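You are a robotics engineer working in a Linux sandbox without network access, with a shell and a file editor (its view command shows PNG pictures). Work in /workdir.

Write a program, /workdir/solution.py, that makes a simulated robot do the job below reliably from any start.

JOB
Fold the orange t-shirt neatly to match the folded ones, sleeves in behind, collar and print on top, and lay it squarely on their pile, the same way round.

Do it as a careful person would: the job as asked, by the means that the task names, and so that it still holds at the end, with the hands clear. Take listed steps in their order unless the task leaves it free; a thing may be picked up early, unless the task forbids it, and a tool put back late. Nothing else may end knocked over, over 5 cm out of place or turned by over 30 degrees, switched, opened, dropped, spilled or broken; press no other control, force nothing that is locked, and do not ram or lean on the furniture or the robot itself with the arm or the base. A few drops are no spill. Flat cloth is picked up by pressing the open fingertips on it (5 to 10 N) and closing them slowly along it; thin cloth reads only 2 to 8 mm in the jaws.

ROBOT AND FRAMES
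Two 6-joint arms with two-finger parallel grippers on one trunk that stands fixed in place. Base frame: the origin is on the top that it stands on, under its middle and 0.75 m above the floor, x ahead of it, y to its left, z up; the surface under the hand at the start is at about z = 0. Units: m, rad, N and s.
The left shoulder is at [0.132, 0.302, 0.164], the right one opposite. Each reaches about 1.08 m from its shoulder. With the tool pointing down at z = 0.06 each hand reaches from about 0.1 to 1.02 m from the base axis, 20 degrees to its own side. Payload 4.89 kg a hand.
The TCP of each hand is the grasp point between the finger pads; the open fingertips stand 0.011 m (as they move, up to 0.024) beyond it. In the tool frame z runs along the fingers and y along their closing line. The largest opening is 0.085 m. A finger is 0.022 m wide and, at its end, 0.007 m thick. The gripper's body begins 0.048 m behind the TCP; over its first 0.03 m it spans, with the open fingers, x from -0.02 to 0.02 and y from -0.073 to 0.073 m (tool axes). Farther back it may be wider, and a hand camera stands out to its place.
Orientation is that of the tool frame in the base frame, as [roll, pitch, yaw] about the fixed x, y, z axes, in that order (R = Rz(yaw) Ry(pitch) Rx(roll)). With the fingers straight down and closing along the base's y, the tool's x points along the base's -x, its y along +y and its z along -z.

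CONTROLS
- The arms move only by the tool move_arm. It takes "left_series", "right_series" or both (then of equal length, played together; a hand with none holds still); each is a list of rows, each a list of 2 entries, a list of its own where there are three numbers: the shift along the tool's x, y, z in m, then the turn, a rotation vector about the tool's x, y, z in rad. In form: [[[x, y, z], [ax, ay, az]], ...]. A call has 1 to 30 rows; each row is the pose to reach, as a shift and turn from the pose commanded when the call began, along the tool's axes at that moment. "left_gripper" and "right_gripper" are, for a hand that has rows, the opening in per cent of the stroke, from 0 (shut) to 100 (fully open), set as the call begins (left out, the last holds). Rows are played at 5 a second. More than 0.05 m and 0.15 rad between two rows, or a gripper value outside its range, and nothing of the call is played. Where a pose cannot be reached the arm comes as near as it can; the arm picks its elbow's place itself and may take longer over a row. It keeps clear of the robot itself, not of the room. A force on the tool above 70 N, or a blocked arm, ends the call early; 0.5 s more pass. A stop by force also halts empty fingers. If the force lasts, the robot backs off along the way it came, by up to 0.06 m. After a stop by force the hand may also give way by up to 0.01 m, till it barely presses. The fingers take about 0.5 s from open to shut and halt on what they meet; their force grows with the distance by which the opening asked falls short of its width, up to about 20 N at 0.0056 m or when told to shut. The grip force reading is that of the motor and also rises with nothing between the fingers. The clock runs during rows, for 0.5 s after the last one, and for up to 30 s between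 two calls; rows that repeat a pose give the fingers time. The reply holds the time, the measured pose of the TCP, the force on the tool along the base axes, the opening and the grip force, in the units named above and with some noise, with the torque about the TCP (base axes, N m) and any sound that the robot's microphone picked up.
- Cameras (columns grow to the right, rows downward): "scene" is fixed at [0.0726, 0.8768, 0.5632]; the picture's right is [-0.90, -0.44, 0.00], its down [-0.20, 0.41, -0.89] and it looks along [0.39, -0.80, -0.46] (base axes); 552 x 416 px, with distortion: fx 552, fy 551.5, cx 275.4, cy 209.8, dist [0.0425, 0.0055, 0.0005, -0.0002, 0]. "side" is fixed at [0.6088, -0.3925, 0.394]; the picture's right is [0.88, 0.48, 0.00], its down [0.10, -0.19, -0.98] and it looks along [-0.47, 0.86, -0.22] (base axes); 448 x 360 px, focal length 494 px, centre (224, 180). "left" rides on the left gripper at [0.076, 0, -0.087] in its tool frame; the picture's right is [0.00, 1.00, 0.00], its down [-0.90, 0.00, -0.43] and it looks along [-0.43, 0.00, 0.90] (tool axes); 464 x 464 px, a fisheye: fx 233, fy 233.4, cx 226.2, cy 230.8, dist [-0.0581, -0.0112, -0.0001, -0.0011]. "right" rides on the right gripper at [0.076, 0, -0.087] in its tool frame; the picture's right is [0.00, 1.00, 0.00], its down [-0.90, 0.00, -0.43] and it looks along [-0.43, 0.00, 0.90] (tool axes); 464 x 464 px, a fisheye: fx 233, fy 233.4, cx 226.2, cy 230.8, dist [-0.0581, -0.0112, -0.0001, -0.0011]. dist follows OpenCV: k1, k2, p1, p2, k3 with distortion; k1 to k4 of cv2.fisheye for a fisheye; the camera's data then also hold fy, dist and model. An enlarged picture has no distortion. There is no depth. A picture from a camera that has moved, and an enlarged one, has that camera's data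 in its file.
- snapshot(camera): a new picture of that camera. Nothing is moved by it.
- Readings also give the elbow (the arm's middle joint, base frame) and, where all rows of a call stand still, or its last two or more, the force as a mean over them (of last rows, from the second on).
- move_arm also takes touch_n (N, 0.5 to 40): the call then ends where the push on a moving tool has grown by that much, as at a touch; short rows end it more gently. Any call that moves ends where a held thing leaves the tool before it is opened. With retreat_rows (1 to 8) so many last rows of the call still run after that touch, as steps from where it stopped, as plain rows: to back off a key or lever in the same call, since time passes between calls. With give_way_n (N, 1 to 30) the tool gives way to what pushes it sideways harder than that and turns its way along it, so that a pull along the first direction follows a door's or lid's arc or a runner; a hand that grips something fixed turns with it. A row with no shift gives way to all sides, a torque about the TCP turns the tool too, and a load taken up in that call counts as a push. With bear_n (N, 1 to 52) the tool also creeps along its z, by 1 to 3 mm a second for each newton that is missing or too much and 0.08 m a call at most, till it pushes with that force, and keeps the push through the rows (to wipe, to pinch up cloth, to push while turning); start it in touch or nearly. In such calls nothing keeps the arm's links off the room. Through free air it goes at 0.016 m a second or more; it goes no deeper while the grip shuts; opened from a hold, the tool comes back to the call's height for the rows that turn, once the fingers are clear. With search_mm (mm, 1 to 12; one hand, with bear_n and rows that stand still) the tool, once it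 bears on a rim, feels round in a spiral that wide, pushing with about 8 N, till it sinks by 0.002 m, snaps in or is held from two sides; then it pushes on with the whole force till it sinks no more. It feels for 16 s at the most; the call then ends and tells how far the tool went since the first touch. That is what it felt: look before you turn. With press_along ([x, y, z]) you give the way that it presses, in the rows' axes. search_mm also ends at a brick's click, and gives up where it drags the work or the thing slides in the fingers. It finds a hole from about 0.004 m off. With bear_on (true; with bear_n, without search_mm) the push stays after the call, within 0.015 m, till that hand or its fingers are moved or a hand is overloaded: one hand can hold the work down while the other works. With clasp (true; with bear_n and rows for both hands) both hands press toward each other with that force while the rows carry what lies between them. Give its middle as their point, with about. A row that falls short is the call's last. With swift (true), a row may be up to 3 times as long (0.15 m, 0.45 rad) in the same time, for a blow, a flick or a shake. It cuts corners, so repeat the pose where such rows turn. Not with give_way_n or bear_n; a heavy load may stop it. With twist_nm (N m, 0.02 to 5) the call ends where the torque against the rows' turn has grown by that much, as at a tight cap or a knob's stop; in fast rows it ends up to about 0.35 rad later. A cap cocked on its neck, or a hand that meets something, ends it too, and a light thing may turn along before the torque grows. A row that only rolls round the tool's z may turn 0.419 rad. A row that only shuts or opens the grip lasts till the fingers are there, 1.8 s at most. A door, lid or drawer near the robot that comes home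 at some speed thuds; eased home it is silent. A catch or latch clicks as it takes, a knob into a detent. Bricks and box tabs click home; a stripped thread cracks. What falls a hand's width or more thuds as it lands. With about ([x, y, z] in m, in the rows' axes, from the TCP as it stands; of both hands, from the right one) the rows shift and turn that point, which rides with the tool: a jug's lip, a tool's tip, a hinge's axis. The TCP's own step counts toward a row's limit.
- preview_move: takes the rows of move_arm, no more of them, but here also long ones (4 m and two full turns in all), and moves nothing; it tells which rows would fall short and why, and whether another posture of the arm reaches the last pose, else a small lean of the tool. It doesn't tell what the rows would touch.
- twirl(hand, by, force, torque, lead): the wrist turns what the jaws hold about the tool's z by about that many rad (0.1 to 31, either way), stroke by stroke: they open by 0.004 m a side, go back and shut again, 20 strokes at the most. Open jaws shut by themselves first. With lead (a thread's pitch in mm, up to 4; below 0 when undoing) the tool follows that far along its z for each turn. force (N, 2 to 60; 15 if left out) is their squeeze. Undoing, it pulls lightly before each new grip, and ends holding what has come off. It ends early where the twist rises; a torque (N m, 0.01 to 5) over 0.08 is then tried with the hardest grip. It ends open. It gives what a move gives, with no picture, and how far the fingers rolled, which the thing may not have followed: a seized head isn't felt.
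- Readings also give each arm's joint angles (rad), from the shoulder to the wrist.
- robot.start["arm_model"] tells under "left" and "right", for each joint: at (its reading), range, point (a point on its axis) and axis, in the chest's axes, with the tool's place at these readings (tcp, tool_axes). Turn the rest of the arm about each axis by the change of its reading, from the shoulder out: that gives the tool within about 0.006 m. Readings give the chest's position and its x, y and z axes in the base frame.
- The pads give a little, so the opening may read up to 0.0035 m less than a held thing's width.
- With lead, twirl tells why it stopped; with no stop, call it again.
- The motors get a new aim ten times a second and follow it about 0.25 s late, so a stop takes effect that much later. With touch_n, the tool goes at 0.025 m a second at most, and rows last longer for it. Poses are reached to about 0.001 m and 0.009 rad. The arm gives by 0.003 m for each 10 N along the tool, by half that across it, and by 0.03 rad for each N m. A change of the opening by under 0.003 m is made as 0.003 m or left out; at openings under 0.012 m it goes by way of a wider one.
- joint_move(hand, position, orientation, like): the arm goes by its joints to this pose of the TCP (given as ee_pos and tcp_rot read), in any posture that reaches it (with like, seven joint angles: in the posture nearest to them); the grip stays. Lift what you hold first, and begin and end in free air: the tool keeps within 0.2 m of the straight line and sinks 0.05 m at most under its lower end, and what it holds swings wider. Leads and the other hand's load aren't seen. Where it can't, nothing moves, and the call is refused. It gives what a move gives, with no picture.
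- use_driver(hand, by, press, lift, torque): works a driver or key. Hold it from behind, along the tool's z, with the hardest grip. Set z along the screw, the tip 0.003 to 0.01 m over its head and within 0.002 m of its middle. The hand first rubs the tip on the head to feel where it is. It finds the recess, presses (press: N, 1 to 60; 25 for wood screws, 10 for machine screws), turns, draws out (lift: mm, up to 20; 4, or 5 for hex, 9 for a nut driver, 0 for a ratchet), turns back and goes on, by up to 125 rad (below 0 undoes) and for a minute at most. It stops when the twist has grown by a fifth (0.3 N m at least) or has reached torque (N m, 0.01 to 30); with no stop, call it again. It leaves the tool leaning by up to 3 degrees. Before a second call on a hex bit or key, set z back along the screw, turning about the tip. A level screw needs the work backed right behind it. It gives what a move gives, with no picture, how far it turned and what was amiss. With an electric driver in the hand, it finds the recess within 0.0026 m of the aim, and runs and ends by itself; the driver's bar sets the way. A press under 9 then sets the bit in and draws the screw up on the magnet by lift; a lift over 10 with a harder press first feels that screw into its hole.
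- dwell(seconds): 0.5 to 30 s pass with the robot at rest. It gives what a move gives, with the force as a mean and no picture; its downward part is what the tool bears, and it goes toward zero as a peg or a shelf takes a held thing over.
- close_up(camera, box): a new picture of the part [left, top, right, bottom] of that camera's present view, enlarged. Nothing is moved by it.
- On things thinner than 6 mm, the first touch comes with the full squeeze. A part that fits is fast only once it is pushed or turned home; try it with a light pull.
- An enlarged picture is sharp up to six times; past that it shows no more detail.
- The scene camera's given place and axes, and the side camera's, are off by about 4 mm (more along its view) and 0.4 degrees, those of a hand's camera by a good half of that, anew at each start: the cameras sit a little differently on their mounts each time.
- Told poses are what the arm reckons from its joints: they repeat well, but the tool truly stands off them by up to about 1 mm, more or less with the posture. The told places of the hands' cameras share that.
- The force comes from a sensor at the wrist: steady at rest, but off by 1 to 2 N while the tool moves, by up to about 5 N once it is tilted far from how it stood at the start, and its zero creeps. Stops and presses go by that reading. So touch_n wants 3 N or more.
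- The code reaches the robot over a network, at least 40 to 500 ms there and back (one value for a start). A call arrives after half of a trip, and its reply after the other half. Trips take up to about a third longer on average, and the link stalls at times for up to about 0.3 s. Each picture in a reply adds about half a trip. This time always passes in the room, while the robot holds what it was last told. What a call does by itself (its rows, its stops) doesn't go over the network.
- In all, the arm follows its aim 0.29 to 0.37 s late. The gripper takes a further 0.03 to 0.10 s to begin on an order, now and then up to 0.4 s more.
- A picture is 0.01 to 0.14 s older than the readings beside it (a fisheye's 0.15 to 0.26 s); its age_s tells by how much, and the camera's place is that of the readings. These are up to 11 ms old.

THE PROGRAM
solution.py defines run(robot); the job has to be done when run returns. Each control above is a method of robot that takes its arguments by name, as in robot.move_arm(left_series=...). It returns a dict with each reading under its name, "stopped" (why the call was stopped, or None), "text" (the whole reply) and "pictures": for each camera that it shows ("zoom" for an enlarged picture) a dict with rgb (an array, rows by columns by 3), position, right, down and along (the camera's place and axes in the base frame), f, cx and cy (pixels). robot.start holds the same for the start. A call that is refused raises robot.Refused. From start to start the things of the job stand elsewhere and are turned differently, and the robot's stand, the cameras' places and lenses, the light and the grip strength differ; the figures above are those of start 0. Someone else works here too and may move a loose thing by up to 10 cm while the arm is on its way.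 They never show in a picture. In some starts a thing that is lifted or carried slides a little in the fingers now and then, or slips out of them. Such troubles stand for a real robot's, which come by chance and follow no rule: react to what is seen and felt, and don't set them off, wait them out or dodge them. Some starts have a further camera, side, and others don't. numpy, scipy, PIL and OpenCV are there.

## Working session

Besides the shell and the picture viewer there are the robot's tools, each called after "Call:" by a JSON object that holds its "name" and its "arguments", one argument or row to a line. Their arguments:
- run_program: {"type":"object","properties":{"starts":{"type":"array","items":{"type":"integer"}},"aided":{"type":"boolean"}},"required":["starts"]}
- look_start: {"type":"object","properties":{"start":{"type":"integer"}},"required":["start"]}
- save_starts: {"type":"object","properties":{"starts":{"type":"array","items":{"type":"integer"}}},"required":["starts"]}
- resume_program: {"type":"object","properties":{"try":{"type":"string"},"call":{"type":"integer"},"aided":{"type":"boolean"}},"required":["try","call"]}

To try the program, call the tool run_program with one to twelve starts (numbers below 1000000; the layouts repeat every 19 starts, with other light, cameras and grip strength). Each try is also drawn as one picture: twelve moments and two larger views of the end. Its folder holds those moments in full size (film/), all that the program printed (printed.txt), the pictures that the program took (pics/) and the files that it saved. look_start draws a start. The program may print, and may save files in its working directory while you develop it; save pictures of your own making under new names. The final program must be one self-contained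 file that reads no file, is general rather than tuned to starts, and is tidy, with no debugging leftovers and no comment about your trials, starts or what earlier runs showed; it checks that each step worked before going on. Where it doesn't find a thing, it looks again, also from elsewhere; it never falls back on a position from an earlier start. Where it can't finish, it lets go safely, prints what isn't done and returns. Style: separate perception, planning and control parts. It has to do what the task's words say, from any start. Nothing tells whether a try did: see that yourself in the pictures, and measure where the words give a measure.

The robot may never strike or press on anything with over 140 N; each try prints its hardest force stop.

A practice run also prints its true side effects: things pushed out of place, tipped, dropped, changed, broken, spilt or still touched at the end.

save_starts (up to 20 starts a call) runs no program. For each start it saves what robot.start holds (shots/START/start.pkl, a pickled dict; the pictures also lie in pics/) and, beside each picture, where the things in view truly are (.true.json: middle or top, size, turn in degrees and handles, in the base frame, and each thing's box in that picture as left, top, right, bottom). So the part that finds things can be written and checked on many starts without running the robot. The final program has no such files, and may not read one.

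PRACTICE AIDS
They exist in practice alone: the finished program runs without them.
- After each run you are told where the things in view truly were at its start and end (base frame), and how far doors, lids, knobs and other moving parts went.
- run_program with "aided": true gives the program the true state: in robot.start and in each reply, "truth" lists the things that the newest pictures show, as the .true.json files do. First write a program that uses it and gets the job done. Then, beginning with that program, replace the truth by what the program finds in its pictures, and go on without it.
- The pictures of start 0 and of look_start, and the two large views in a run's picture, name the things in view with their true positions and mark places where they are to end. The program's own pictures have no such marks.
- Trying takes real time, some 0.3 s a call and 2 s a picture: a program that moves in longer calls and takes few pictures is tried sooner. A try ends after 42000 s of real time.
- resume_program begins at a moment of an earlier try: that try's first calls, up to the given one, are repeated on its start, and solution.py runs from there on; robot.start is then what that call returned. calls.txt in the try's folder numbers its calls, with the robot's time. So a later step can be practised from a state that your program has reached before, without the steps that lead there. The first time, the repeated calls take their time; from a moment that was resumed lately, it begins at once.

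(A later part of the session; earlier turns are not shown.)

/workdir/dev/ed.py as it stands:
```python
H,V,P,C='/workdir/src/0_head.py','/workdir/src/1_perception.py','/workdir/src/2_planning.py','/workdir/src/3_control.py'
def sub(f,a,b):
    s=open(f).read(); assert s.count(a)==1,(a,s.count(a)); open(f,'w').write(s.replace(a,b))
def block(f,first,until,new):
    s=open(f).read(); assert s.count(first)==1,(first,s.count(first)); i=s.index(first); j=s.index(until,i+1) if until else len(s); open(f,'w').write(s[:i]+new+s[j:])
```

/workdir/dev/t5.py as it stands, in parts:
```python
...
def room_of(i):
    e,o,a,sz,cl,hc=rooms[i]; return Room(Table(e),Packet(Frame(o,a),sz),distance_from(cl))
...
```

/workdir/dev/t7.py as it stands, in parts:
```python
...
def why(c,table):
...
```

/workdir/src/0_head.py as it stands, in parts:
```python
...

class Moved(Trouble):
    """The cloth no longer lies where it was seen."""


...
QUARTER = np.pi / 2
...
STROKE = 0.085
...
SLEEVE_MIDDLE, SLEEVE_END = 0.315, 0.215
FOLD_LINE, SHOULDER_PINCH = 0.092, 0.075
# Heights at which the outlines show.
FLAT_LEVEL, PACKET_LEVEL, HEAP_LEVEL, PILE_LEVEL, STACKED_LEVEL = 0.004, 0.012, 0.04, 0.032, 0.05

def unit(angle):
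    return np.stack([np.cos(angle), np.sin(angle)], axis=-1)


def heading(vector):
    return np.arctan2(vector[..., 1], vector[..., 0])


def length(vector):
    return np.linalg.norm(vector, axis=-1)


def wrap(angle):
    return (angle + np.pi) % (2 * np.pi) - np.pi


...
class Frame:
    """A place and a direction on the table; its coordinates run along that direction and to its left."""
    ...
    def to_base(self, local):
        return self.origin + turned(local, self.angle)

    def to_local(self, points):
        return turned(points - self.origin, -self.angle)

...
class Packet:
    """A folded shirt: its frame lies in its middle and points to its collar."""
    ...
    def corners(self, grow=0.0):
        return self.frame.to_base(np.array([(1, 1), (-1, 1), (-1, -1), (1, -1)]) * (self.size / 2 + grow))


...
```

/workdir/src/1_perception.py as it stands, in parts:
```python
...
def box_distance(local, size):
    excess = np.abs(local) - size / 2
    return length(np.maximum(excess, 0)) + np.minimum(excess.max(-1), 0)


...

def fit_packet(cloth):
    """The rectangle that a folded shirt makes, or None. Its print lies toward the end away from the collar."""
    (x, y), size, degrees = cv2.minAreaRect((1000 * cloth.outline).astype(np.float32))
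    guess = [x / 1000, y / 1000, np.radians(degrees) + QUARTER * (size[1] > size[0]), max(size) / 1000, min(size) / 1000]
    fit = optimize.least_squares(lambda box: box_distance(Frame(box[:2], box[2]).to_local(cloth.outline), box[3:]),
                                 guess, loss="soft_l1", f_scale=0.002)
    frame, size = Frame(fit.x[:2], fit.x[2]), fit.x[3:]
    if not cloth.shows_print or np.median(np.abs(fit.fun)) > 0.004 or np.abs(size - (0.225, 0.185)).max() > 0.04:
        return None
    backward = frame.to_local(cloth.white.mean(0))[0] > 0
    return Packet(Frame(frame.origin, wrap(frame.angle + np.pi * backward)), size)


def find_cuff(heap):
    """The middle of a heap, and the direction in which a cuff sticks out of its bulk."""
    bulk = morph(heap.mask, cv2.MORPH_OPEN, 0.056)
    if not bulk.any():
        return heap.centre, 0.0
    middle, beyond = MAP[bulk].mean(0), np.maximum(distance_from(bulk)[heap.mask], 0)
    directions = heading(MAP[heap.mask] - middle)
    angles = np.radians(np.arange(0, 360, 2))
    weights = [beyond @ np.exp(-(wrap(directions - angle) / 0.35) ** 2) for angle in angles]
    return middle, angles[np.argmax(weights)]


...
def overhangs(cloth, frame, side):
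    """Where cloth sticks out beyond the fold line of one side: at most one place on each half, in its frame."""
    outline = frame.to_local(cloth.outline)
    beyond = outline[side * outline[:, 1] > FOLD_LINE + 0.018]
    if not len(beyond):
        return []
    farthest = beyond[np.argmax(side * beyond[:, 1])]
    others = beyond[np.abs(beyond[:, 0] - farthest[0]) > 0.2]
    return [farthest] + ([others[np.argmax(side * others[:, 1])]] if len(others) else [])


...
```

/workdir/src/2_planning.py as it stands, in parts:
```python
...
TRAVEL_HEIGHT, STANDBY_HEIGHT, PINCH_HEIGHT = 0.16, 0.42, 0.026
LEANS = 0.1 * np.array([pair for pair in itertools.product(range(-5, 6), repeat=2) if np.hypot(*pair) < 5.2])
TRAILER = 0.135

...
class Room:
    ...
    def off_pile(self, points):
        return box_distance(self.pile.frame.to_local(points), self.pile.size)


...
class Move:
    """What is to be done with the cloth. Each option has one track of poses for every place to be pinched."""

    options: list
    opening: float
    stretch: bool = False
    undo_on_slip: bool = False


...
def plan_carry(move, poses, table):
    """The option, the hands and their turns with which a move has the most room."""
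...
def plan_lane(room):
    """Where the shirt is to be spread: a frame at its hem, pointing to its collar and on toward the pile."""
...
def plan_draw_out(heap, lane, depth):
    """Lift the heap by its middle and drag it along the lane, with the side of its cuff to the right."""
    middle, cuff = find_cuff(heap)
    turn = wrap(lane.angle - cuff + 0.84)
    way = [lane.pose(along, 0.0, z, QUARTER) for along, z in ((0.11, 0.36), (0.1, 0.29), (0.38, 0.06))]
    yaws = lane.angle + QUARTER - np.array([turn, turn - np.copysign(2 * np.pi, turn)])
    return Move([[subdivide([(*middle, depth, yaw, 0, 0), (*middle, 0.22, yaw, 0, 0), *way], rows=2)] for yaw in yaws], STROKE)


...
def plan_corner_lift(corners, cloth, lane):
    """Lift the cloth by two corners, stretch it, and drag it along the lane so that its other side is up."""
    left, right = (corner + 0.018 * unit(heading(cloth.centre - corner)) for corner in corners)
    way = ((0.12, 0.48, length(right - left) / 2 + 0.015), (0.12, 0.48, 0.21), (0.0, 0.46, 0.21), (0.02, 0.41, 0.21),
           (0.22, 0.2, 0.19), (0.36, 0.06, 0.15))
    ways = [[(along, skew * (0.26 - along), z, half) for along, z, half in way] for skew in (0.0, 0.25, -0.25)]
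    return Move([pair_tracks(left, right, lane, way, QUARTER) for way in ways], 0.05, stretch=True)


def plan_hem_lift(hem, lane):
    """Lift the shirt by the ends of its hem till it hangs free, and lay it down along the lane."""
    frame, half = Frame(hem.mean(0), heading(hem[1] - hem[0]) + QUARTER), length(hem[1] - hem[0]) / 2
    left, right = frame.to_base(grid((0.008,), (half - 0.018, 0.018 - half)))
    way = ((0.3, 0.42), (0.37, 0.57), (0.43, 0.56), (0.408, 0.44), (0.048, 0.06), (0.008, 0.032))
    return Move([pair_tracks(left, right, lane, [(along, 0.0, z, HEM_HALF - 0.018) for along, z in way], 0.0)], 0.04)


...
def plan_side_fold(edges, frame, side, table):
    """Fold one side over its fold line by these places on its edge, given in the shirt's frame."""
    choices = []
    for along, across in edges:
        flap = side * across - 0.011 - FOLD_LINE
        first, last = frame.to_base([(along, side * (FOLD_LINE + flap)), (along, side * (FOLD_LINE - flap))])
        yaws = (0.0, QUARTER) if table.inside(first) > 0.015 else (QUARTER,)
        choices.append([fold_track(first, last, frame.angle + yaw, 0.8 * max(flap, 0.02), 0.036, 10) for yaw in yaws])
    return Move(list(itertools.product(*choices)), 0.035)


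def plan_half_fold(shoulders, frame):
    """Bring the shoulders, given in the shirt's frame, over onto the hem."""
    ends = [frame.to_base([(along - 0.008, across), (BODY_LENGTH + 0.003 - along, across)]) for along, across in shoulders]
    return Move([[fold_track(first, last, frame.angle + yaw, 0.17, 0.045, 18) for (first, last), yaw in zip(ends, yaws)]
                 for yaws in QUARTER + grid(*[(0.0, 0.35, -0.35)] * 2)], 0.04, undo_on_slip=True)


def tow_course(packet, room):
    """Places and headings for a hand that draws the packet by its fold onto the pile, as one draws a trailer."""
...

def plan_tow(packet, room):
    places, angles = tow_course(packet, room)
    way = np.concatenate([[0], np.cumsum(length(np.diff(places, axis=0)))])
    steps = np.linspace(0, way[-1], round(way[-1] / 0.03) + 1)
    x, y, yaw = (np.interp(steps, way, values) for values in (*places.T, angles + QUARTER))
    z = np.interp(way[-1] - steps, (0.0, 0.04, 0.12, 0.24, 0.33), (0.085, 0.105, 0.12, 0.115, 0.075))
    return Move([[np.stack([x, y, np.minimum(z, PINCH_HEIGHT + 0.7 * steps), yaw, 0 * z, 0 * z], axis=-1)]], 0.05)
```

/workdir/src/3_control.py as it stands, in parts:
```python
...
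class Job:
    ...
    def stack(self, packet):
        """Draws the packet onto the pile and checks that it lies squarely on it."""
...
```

View /workdir/viz/a.png

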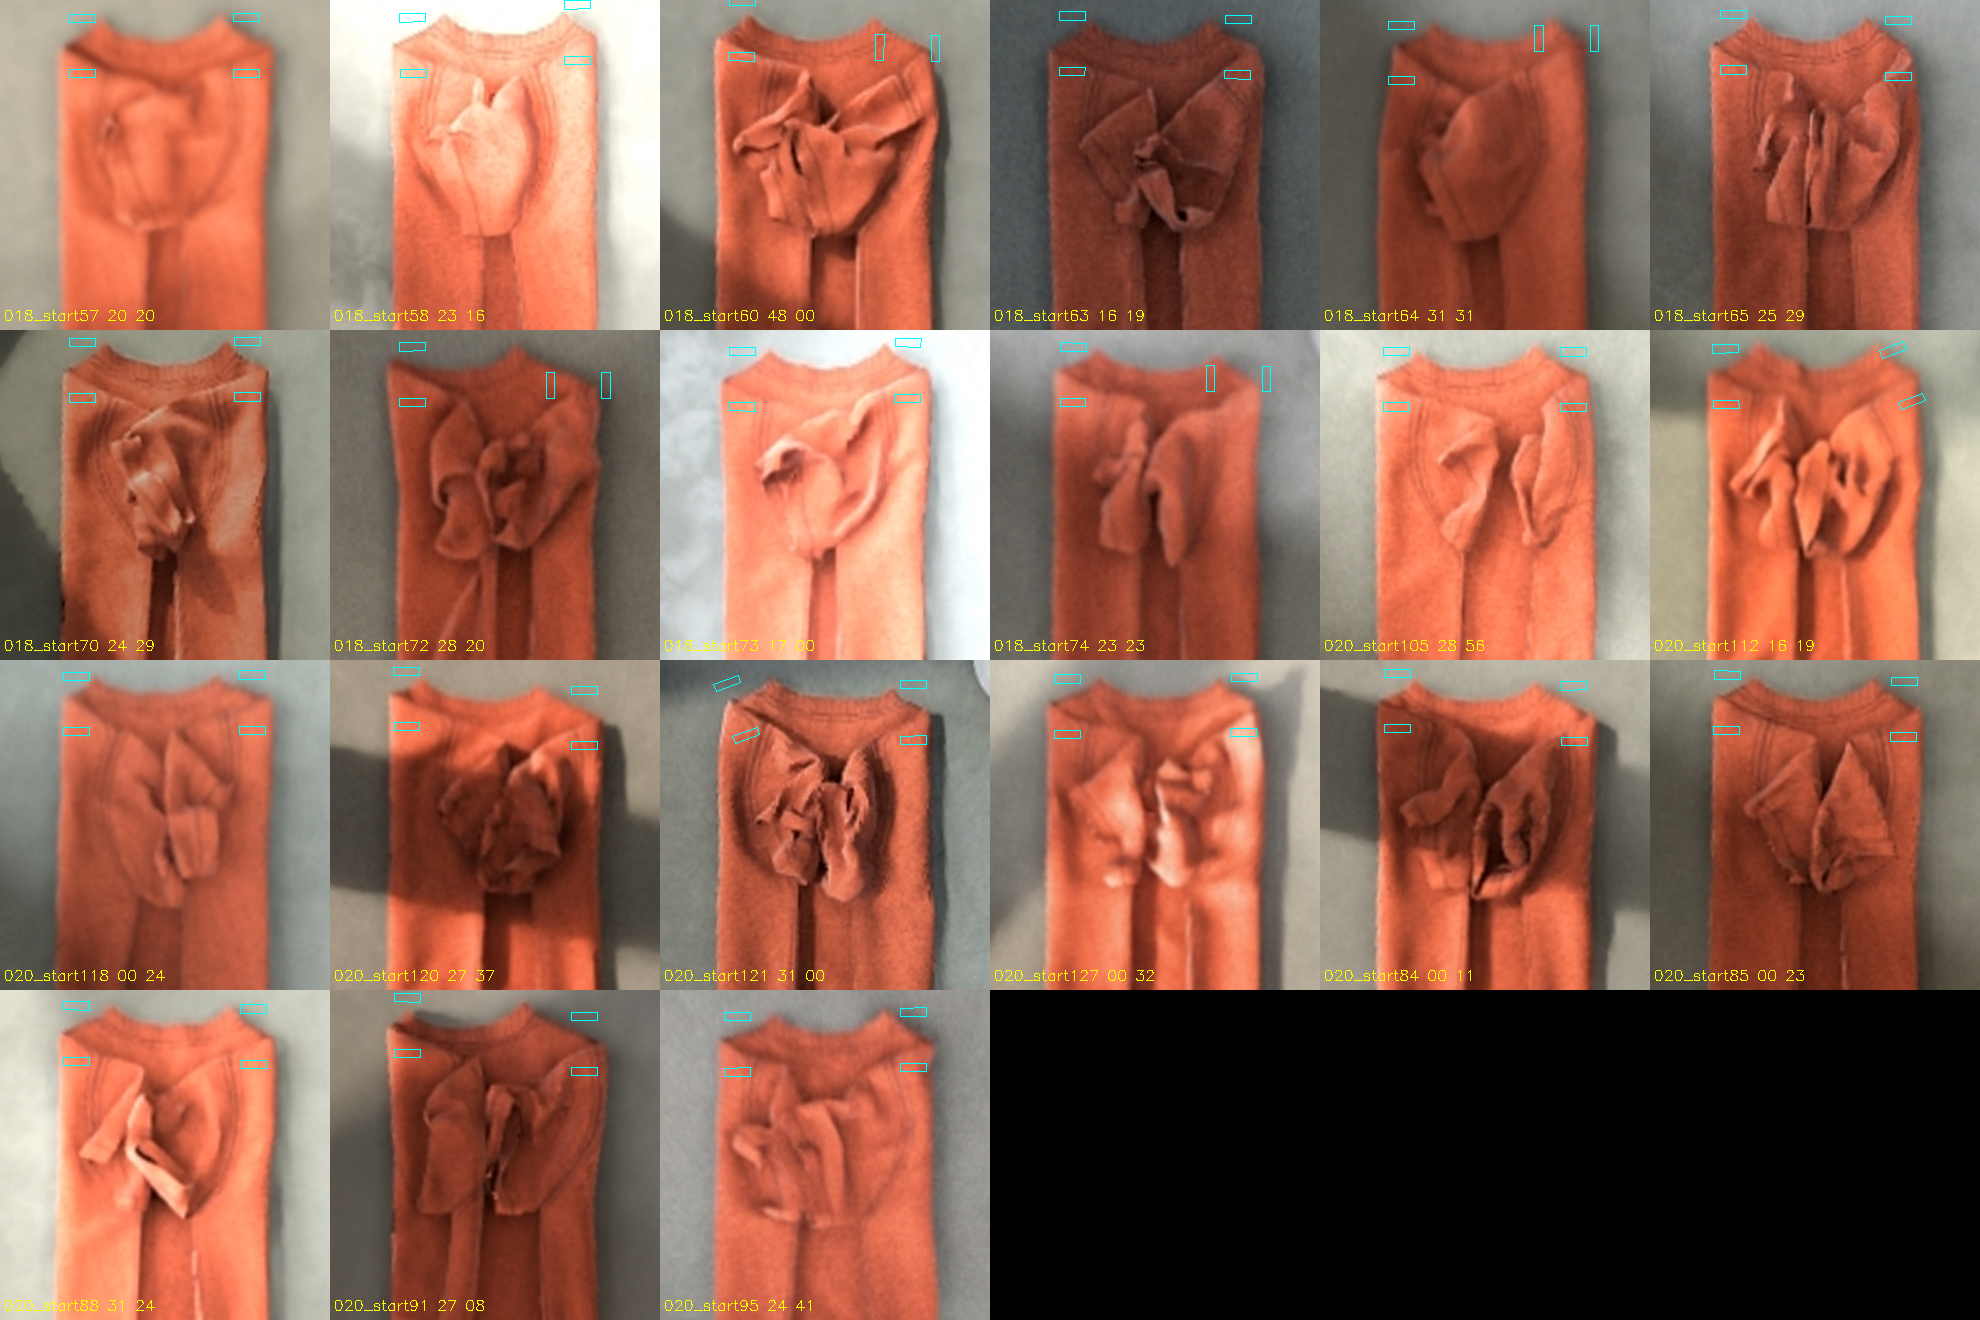

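```bash
cd /workdir; python3 - <<'E'
import glob,re
for d in sorted(glob.glob('runs/018_*'))+sorted(glob.glob('runs/020_*')):
    L=open(d+'/log.txt').read()
    print(d[5:],[(a,b) for a,b in re.findall(r'FOUND.*\nTRUTH.*open (\S+) top (\S+)',L)][4:])
E
sed -n '/def plan_side_fold/,/def plan_half/p' /tmp/src_018/2_planning.py; grep -n FOLD_LINE /tmp/src_018/0_head.py
```

```text
018_start57 [('0.93', '0.033'), ('0.73', '0.034'), ('0.5', '0.039'), ('0.25', '0.043'), ('0.25', '0.043'), ('0.25', '0.085')]
018_start58 [('0.92', '0.031'), ('0.72', '0.038'), ('0.48', '0.039'), ('0.25', '0.041'), ('0.25', '0.041'), ('0.25', '0.081')]
018_start60 [('0.55', '0.066'), ('0.89', '0.034'), ('0.7', '0.033'), ('0.5', '0.035'), ('0.27', '0.044'), ('0.27', '0.044'), ('0.27', '0.082')]
018_start62 []
018_start63 [('0.9', '0.032'), ('0.69', '0.036'), ('0.5', '0.052'), ('0.25', '0.05'), ('0.25', '0.05'), ('0.25', '0.082')]
018_start64 [('0.92', '0.03'), ('0.72', '0.03'), ('0.48', '0.04'), ('0.26', '0.045'), ('0.26', '0.045'), ('0.27', '0.079')]
018_start65 [('0.9', '0.033'), ('0.68', '0.036'), ('0.5', '0.041'), ('0.27', '0.046'), ('0.27', '0.046'), ('0.24', '0.088')]
018_start69 []
018_start70 [('0.91', '0.033'), ('0.71', '0.037'), ('0.5', '0.044')]
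018_start72 [('0.9', '0.037'), ('0.65', '0.034'), ('0.48', '0.038'), ('0.25', '0.061'), ('0.25', '0.061')]
018_start73 [('0.9', '0.035'), ('0.72', '0.035'), ('0.5', '0.044')]
018_start74 [('0.86', '0.046'), ('0.64', '0.045'), ('0.49', '0.037'), ('0.25', '0.066'), ('0.25', '0.066'), ('0.4', '0.084')]
020_start105 [('0.87', '0.036'), ('0.68', '0.035'), ('0.52', '0.038'), ('0.52', '0.036'), ('0.28', '0.048'), ('0.28', '0.048'), ('0.27', '0.096')]
020_start112 [('0.9', '0.039'), ('0.7', '0.038'), ('0.5', '0.041'), ('0.26', '0.053'), ('0.26', '0.053'), ('0.27', '0.093')]
020_start118 [('0.9', '0.035'), ('0.73', '0.032'), ('0.51', '0.04'), ('0.27', '0.041'), ('0.27', '0.041'), ('0.24', '0.07')]
020_start120 [('0.92', '0.029'), ('0.7', '0.035'), ('0.52', '0.036'), ('0.27', '0.039'), ('0.27', '0.039')]
020_start121 [('0.88', '0.052'), ('0.67', '0.052'), ('0.5', '0.037'), ('0.28', '0.053'), ('0.28', '0.053'), ('0.26', '0.093')]
020_start127 [('0.9', '0.045'), ('0.7', '0.042'), ('0.53', '0.036'), ('0.28', '0.041'), ('0.28', '0.041')]
020_start84 [('0.89', '0.028'), ('0.69', '0.035'), ('0.52', '0.036'), ('0.27', '0.048'), ('0.27', '0.048')]
020_start85 [('0.9', '0.027'), ('0.7', '0.038'), ('0.51', '0.045'), ('0.26', '0.055'), ('0.26', '0.055'), ('0.24', '0.086')]
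020_start88 [('0.91', '0.041'), ('0.72', '0.038'), ('0.52', '0.048'), ('0.28', '0.04'), ('0.28', '0.04'), ('0.27', '0.077')]
020_start91 [('0.91', '0.039'), ('0.66', '0.041'), ('0.49', '0.034'), ('0.53', '0.034'), ('0.29', '0.056'), ('0.29', '0.056')]
020_start95 [('0.9', '0.032'), ('0.73', '0.036'), ('0.52', '0.036'), ('0.27', '0.049'), ('0.27', '0.049'), ('0.23', '0.101')]
020_start98 [('0.93', '0.031'), ('0.67', '0.039')]
def plan_side_fold(edges, frame, side, table):
    """Fold one side over its fold line by these places on its edge, given in the shirt's frame."""
    tracks = []
    for along, across in edges:
        flap = side * across - 0.011 - FOLD_LINE
        first, last = frame.to_base([(along, side * (FOLD_LINE + flap)), (along, side * (FOLD_LINE - flap))])
        yaw = frame.angle + QUARTER * (table.inside(first) < 0.015)
        tracks.append(fold_track(first, last, yaw, 0.8 * max(flap, 0.02), 0.036, 10))
    return Move([tracks], 0.035)


def plan_half_fold(shoulders, frame):
70:FOLD_LINE = 0.088
```

```bash
cd /workdir; export OMP_NUM_THREADS=1 OPENBLAS_NUM_THREADS=1; cp -r src /tmp/src_020; python3 - <<'E'
exec(open('dev/ed.py').read())
sub(H,'''class Moved(Trouble):
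    """The cloth no longer lies where it was seen."""''','''class Missed(Trouble):
    """The cloth was not there to be taken where it had been seen, and nothing was done with it."""''')
block(V,"def fit_packet(","def find_cuff",'''def fit_packet(cloth, expected=None):
    """The rectangle that a folded shirt makes, or None. Where no heading is expected, its collar is taken to
    be on the short side away from its print."""
    _, size, degrees = cv2.minAreaRect((1000 * cloth.outline).astype(np.float32))
    angles = np.radians(degrees) + QUARTER * np.arange(4)
    if not cloth.shows_print:
        return None
    if expected is None:
        angles, expected = angles[int(size[1] > size[0])::2], heading(cloth.centre - cloth.white.mean(0))
    guess = [*cloth.centre, angles[np.argmax(np.cos(angles - expected))], *PACKET_SIZE]
    fit = optimize.least_squares(lambda box: box_distance(Frame(box[:2], box[2]).to_local(cloth.outline), box[3:]),
                                 guess, loss="soft_l1", f_scale=0.002)
    if np.median(np.abs(fit.fun)) > 0.004 or np.abs(fit.x[3:] - PACKET_SIZE).max() > 0.04:
        return None
    return Packet(Frame(fit.x[:2], wrap(fit.x[2])), fit.x[3:])


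''')
sub(H,"FOLD_LINE, SHOULDER_PINCH = 0.092, 0.075\n","FOLD_LINE, SHOULDER_PINCH = 0.092, 0.075\nPACKET_SIZE = (0.215, 0.18)\n")
sub(V,"    beyond = outline[side * outline[:, 1] > FOLD_LINE + 0.018]","    beyond = outline[(side * outline[:, 1] > FOLD_LINE + 0.018) & (outline[:, 0] < 0.38)]")

# planning
sub(P,"    opening: float\n    stretch","    opening: float\n    release: float\n    stretch")
sub(P,"rows=2)] for yaw in yaws], STROKE)","rows=2)] for yaw in yaws], STROKE, 0.07)")
sub(P,"for way in ways], 0.05, stretch=True)","for way in ways], 0.05, 0.04, stretch=True)")
sub(P,"for along, z in way], 0.0)], 0.04)","for along, z in way], 0.0)], 0.04, 0.03)")
sub(P,"    return Move(list(itertools.product(*choices)), 0.035)","    return Move(list(itertools.product(*choices)), 0.035, 0.03)")
sub(P,"* 2)], 0.04, undo_on_slip=True)","* 2)], 0.04, 0.05, undo_on_slip=True)")
block(P,"def plan_tow(",None,'''def plan_tow(packet, room):
    """Slide the packet along the table and up onto the pile. Where that is cramped for one hand, stop short of
    the pile for the other to take over."""
    places, angles = tow_course(packet, room)
    way = np.concatenate([[0], np.cumsum(length(np.diff(places, axis=0)))])
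    options = []
    for end in [way[-1]] + [way[-1] - HANDOVER] * int(way[-1] > HANDOVER + 0.15):
        steps = np.linspace(0, end, round(end / 0.03) + 1)
        x, y, yaw = (np.interp(steps, way, values) for values in (*places.T, angles + QUARTER))
        z = np.interp(way[-1] - steps, (0.0, 0.04, 0.12, 0.235, 0.32), (0.085, 0.105, 0.12, 0.115, 0.045))
        options.append([np.stack([x, y, np.minimum(z, PINCH_HEIGHT + 0.9 * steps), yaw, 0 * z, 0 * z], axis=-1)])
    return Move(options, 0.05, 0.05)


''')
sub(P,"TRAILER = 0.135","TRAILER, HANDOVER = 0.135, 0.33")
E
cat > dev/t16.py <<'E'
exec(open('/workdir/dev/t9.py').read().split("if __name__=='__main__':\n    room,lane=load")[0])
for i in map(int,sys.argv[1:]):
    room=room_of(i); lane=plan_lane(room); pk0=Packet(Frame(lane.to_base((0.105,0)),lane.angle+np.pi),np.array([0.215,0.18]))
    for HANDOVER in (0.3,0.33,0.36):
        pk=pk0; o=[]
        for leg in range(2):
            c=plan_carry(plan_tow(pk,room),poses,room.table); h,p=next(iter(c.paths.items())); e=p[-3]
            o.append('%s c%.1f g%.3f lean %.2f n%d %s'%(h,c.cost,c.gap,length(p[:,4:]).max(),len(p),why(c,room.table)))
            if e[2]>0.08: break
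            a=e[3]+QUARTER; a+=np.pi*(np.cos(a-heading(p[-4]-e))<0); pk=Packet(Frame(e[:2]+0.0995*unit(a),a),pk.size); o.append('[%s turn %.0f off pile %.3f]'%(e[:2],np.degrees(wrap(room.pile.frame.angle-a)),room.off_pile(pk.corners()).min()))
        print(i,HANDOVER,*o)
        if len(o)==1: break
E
(python3 dev/t16.py 0 1 2 3 4 5 6 7 8 9 > /tmp/a.txt &  python3 dev/t16.py 10 11 12 13 14 15 16 17 18 > /tmp/b.txt; wait); cat /tmp/a.txt /tmp/b.txt
```

```text
0 0.3 left c0.1 g0.029 lean 0.00 n40 []
1 0.3 left c0.9 g0.029 lean 0.22 n23 [] [[-0.083 -0.163] turn -11 off pile 0.073] right c22.2 g-0.007 lean 0.51 n74 ['r post -0.007 k18/74 b47', 'r own 0.012 k18/74 b7']
1 0.33 left c0.7 g0.041 lean 0.20 n22 [] [[-0.059 -0.181] turn -16 off pile 0.095] right c14.0 g-0.002 lean 0.51 n79 ['r post -0.002 k19/79 b45']
1 0.36 left c0.6 g0.035 lean 0.10 n21 [] [[-0.035 -0.199] turn -23 off pile 0.115] right c3.3 g0.022 lean 0.42 n86 []
2 0.3 left c0.9 g0.039 lean 0.30 n22 [] [[-0.043 -0.151] turn -13 off pile 0.083] right c131.7 g-0.037 lean 0.51 n51 ['r post -0.037 k11/51 b45'] [[-0.046 -0.157] turn -22 off pile 0.069]
2 0.33 left c0.8 g0.036 lean 0.22 n21 [] [[-0.017 -0.166] turn -17 off pile 0.107] right c3.5 g0.024 lean 0.45 n81 [] [[-0.032 -0.186] turn -38 off pile 0.075]
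2 0.36 left c0.6 g0.030 lean 0.10 n20 [] [[ 0.006 -0.186] turn -25 off pile 0.126] right c19.8 g-0.006 lean 0.51 n67 ['r post -0.006 k17/67 b45', 'r own 0.004 k18/67 b7'] [[ 0.002 -0.192] turn -43 off pile 0.103]
3 0.3 left c0.7 g0.027 lean 0.14 n28 [] [[-0.118 -0.206] turn -34 off pile 0.039] left c12.9 g-0.001 lean 0.51 n46 ['l post 0.013 k34/46 b16', 'l slack -0.001 k23/46 b7'] [[-0.129 -0.193] turn -9 off pile 0.057]
3 0.33 left c0.6 g0.038 lean 0.10 n27 [] [[-0.096 -0.227] turn -41 off pile 0.061] left c82.5 g-0.023 lean 0.51 n51 ['l post -0.023 k38/51 b16'] [[-0.072 -0.198] turn 17 off pile 0.086]
3 0.36 left c0.5 g0.043 lean 0.00 n26 [] [[-0.072 -0.244] turn -48 off pile 0.083] left c492.9 g-0.053 lean 0.51 n49 ['l post -0.053 k34/49 b16', 'l win 0.005 k29/49 b36', 'l slack -0.038 k20/49 b7'] [[-0.037 -0.22 ] turn 26 off pile 0.114]
4 0.3 left c0.9 g0.024 lean 0.22 n28 [] [[-0.141 -0.191] turn -31 off pile 0.041] left c40.6 g-0.023 lean 0.51 n47 ['l post 0.004 k1/47 b25', 'l slack -0.023 k23/47 b7'] [[-0.154 -0.177] turn -8 off pile 0.054]
4 0.33 left c0.7 g0.026 lean 0.14 n27 [] [[-0.124 -0.215] turn -39 off pile 0.061] left c35.8 g-0.019 lean 0.51 n47 ['l slack -0.019 k24/47 b7'] [[-0.148 -0.21 ] turn -20 off pile 0.066]
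4 0.36 left c0.6 g0.036 lean 0.10 n26 [] [[-0.104 -0.238] turn -47 off pile 0.082] left c83.6 g-0.023 lean 0.51 n52 ['l post -0.023 k39/52 b16'] [[-0.093 -0.22 ] turn 8 off pile 0.126]
5 0.3 left c0.1 g0.032 lean 0.10 n40 []
6 0.3 left c0.8 g0.027 lean 0.14 n25 [] [[-0.111 -0.188] turn -24 off pile 0.056] left c27.6 g-0.018 lean 0.51 n46 ['l slack -0.018 k23/46 b7'] [[-0.122 -0.178] turn -3 off pile 0.072]
6 0.33 left c0.6 g0.041 lean 0.14 n24 [] [[-0.095 -0.213] turn -33 off pile 0.073] left c79.3 g-0.019 lean 0.51 n56 ['l post -0.019 k41/56 b16', 'l slack 0.017 k25/56 b7'] [[-0.048 -0.166] turn 27 off pile 0.083]
6 0.36 left c0.5 g0.038 lean 0.00 n23 [] [[-0.075 -0.236] turn -42 off pile 0.092] right c4.8 g0.022 lean 0.51 n66 [] [[-0.069 -0.227] turn -51 off pile 0.081]
7 0.3 right c0.5 g0.031 lean 0.20 n30 []
8 0.3 left c0.5 g0.044 lean 0.00 n26 [] [[-0.086 -0.256] turn -43 off pile 0.030] left c523.9 g-0.055 lean 0.51 n51 ['l post -0.055 k35/51 b16', 'l slack -0.034 k20/51 b7'] [[-0.041 -0.214] turn 25 off pile 0.055]
8 0.33 left c0.5 g0.056 lean 0.00 n25 [] [[-0.057 -0.263] turn -46 off pile 0.053] left c460.3 g-0.054 lean 0.51 n48 ['l post -0.054 k33/48 b16', 'l slack -0.014 k30/48 b7'] [[-0.014 -0.227] turn 35 off pile 0.071]
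8 0.36 left c0.5 g0.056 lean 0.00 n24 [] [[-0.027 -0.268] turn -49 off pile 0.075] left c473.6 g-0.062 lean 0.51 n45 ['l post -0.062 k30/45 b16', 'l win 0.017 k25/45 b36', 'l slack -0.032 k29/45 b7'] [[ 0.011 -0.241] turn 45 off pile 0.088]
9 0.3 left c0.7 g0.031 lean 0.20 n22 [] [[-0.029 -0.171] turn -12 off pile 0.080] right c4.5 g0.020 lean 0.45 n94 []
9 0.33 left c0.6 g0.038 lean 0.14 n21 [] [[-0.005 -0.188] turn -17 off pile 0.101] right c5.7 g0.013 lean 0.50 n92 ['r own 0.013 k9/92 b7']
9 0.36 left c0.5 g0.032 lean 0.00 n20 [] [[ 0.017 -0.209] turn -25 off pile 0.119] right c18.6 g-0.005 lean 0.45 n78 ['r post -0.005 k16/78 b45', 'r own 0.013 k15/78 b7']
10 0.3 left c0.6 g0.043 lean 0.10 n24 [] [[-0.044 -0.21 ] turn -21 off pile 0.064] left c81.2 g-0.021 lean 0.51 n56 ['l post -0.021 k39/56 b16'] [[-0.012 -0.136] turn 35 off pile 0.034]
10 0.33 left c0.5 g0.043 lean 0.00 n23 [] [[-0.022 -0.23 ] turn -28 off pile 0.084] right c7.8 g0.011 lean 0.51 n84 ['r post 0.011 k18/84 b45', 'r own 0.012 k18/84 b7']
10 0.36 left c0.5 g0.063 lean 0.00 n22 [] [[ 0.004 -0.245] turn -34 off pile 0.105] right c9.0 g0.008 lean 0.51 n74 ['r post 0.008 k18/74 b45', 'r own 0.018 k18/74 b7'] [[-0.001 -0.246] turn -49 off pile 0.086]
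11 0.3 left c0.6 g0.029 lean 0.10 n25 [] [[-0.095 -0.217] turn -27 off pile 0.050] left c70.7 g-0.016 lean 0.51 n56 ['l post -0.016 k42/56 b16', 'l slack 0.015 k25/56 b7'] [[-0.058 -0.168] turn 26 off pile 0.051]
11 0.33 left c0.5 g0.039 lean 0.00 n24 [] [[-0.074 -0.238] turn -35 off pile 0.069] left c382.3 g-0.063 lean 0.51 n46 ['l post -0.063 k27/46 b16', 'l slack -0.019 k25/46 b7'] [[-0.029 -0.169] turn 31 off pile 0.068]
11 0.36 left c0.5 g0.060 lean 0.00 n23 [] [[-0.05  -0.256] turn -43 off pile 0.090] right c6.5 g0.016 lean 0.51 n73 ['r own 0.016 k55/73 b7']
12 0.3 left c0.1 g0.030 lean 0.00 n34 []
13 0.3 left c0.2 g0.035 lean 0.10 n41 []
14 0.3 left c0.8 g0.029 lean 0.20 n24 [] [[-0.08  -0.177] turn -17 off pile 0.065] left c14.5 g-0.008 lean 0.51 n46 ['l slack -0.008 k23/46 b7'] [[-0.078 -0.167] turn 7 off pile 0.079]
14 0.33 left c0.6 g0.033 lean 0.10 n23 [] [[-0.06  -0.199] turn -25 off pile 0.084] right c14.4 g-0.004 lean 0.51 n69 ['r post -0.004 k18/69 b45'] [[-0.062 -0.2  ] turn -35 off pile 0.069]
14 0.36 left c0.6 g0.031 lean 0.00 n22 [] [[-0.036 -0.218] turn -32 off pile 0.105] right c4.0 g0.024 lean 0.41 n75 [] [[-0.042 -0.218] turn -45 off pile 0.085]
15 0.3 left c0.6 g0.031 lean 0.10 n28 [] [[-0.126 -0.247] turn -49 off pile 0.022] left c98.6 g-0.026 lean 0.51 n47 ['l post -0.026 k35/47 b16', 'l slack 0.006 k19/47 b7'] [[-0.094 -0.229] turn 2 off pile 0.090]
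15 0.33 left c0.6 g0.030 lean 0.00 n27 [] [[-0.109 -0.272] turn -59 off pile 0.044] left c636.8 g-0.068 lean 0.51 n48 ['l post -0.056 k34/48 b16', 'l win 0.009 k29/48 b36', 'l slack -0.068 k20/48 b7'] [[-0.061 -0.25 ] turn 11 off pile 0.111]
15 0.36 left c0.5 g0.047 lean 0.00 n26 [] [[-0.081 -0.277] turn -63 off pile 0.063] left c451.0 g-0.059 lean 0.51 n44 ['l post -0.059 k30/44 b16', 'l win 0.002 k25/44 b36', 'l slack -0.005 k18/44 b7'] [[-0.03  -0.263] turn 23 off pile 0.122]
16 0.3 left c0.0 g0.058 lean 0.00 n29 []
17 0.3 left c0.9 g0.029 lean 0.22 n22 [] [[-0.088 -0.165] turn -12 off pile 0.076] right c35.8 g-0.013 lean 0.51 n71 ['r post -0.013 k17/71 b45']
17 0.33 left c0.7 g0.032 lean 0.20 n21 [] [[-0.065 -0.184] turn -18 off pile 0.095] right c4.4 g0.011 lean 0.51 n88 ['r post 0.011 k20/88 b47']
17 0.36 left c0.6 g0.039 lean 0.10 n20 [] [[-0.043 -0.204] turn -26 off pile 0.113] right c3.5 g0.021 lean 0.36 n83 []
18 0.3 left c0.7 g0.034 lean 0.20 n23 [] [[-0.045 -0.187] turn -17 off pile 0.068] left c127.6 g-0.031 lean 0.51 n65 ['l post 0.016 k6/65 b26', 'l slack -0.031 k29/65 b7'] [[-0.034 -0.175] turn -9 off pile 0.082]
18 0.33 left c0.6 g0.044 lean 0.10 n22 [] [[-0.022 -0.207] turn -23 off pile 0.088] right c5.3 g0.019 lean 0.42 n90 []
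18 0.36 left c0.5 g0.043 lean 0.00 n21 [] [[ 0.002 -0.224] turn -30 off pile 0.109] right c6.1 g0.020 lean 0.50 n78 [] [[-0.009 -0.231] turn -47 off pile 0.083]
```

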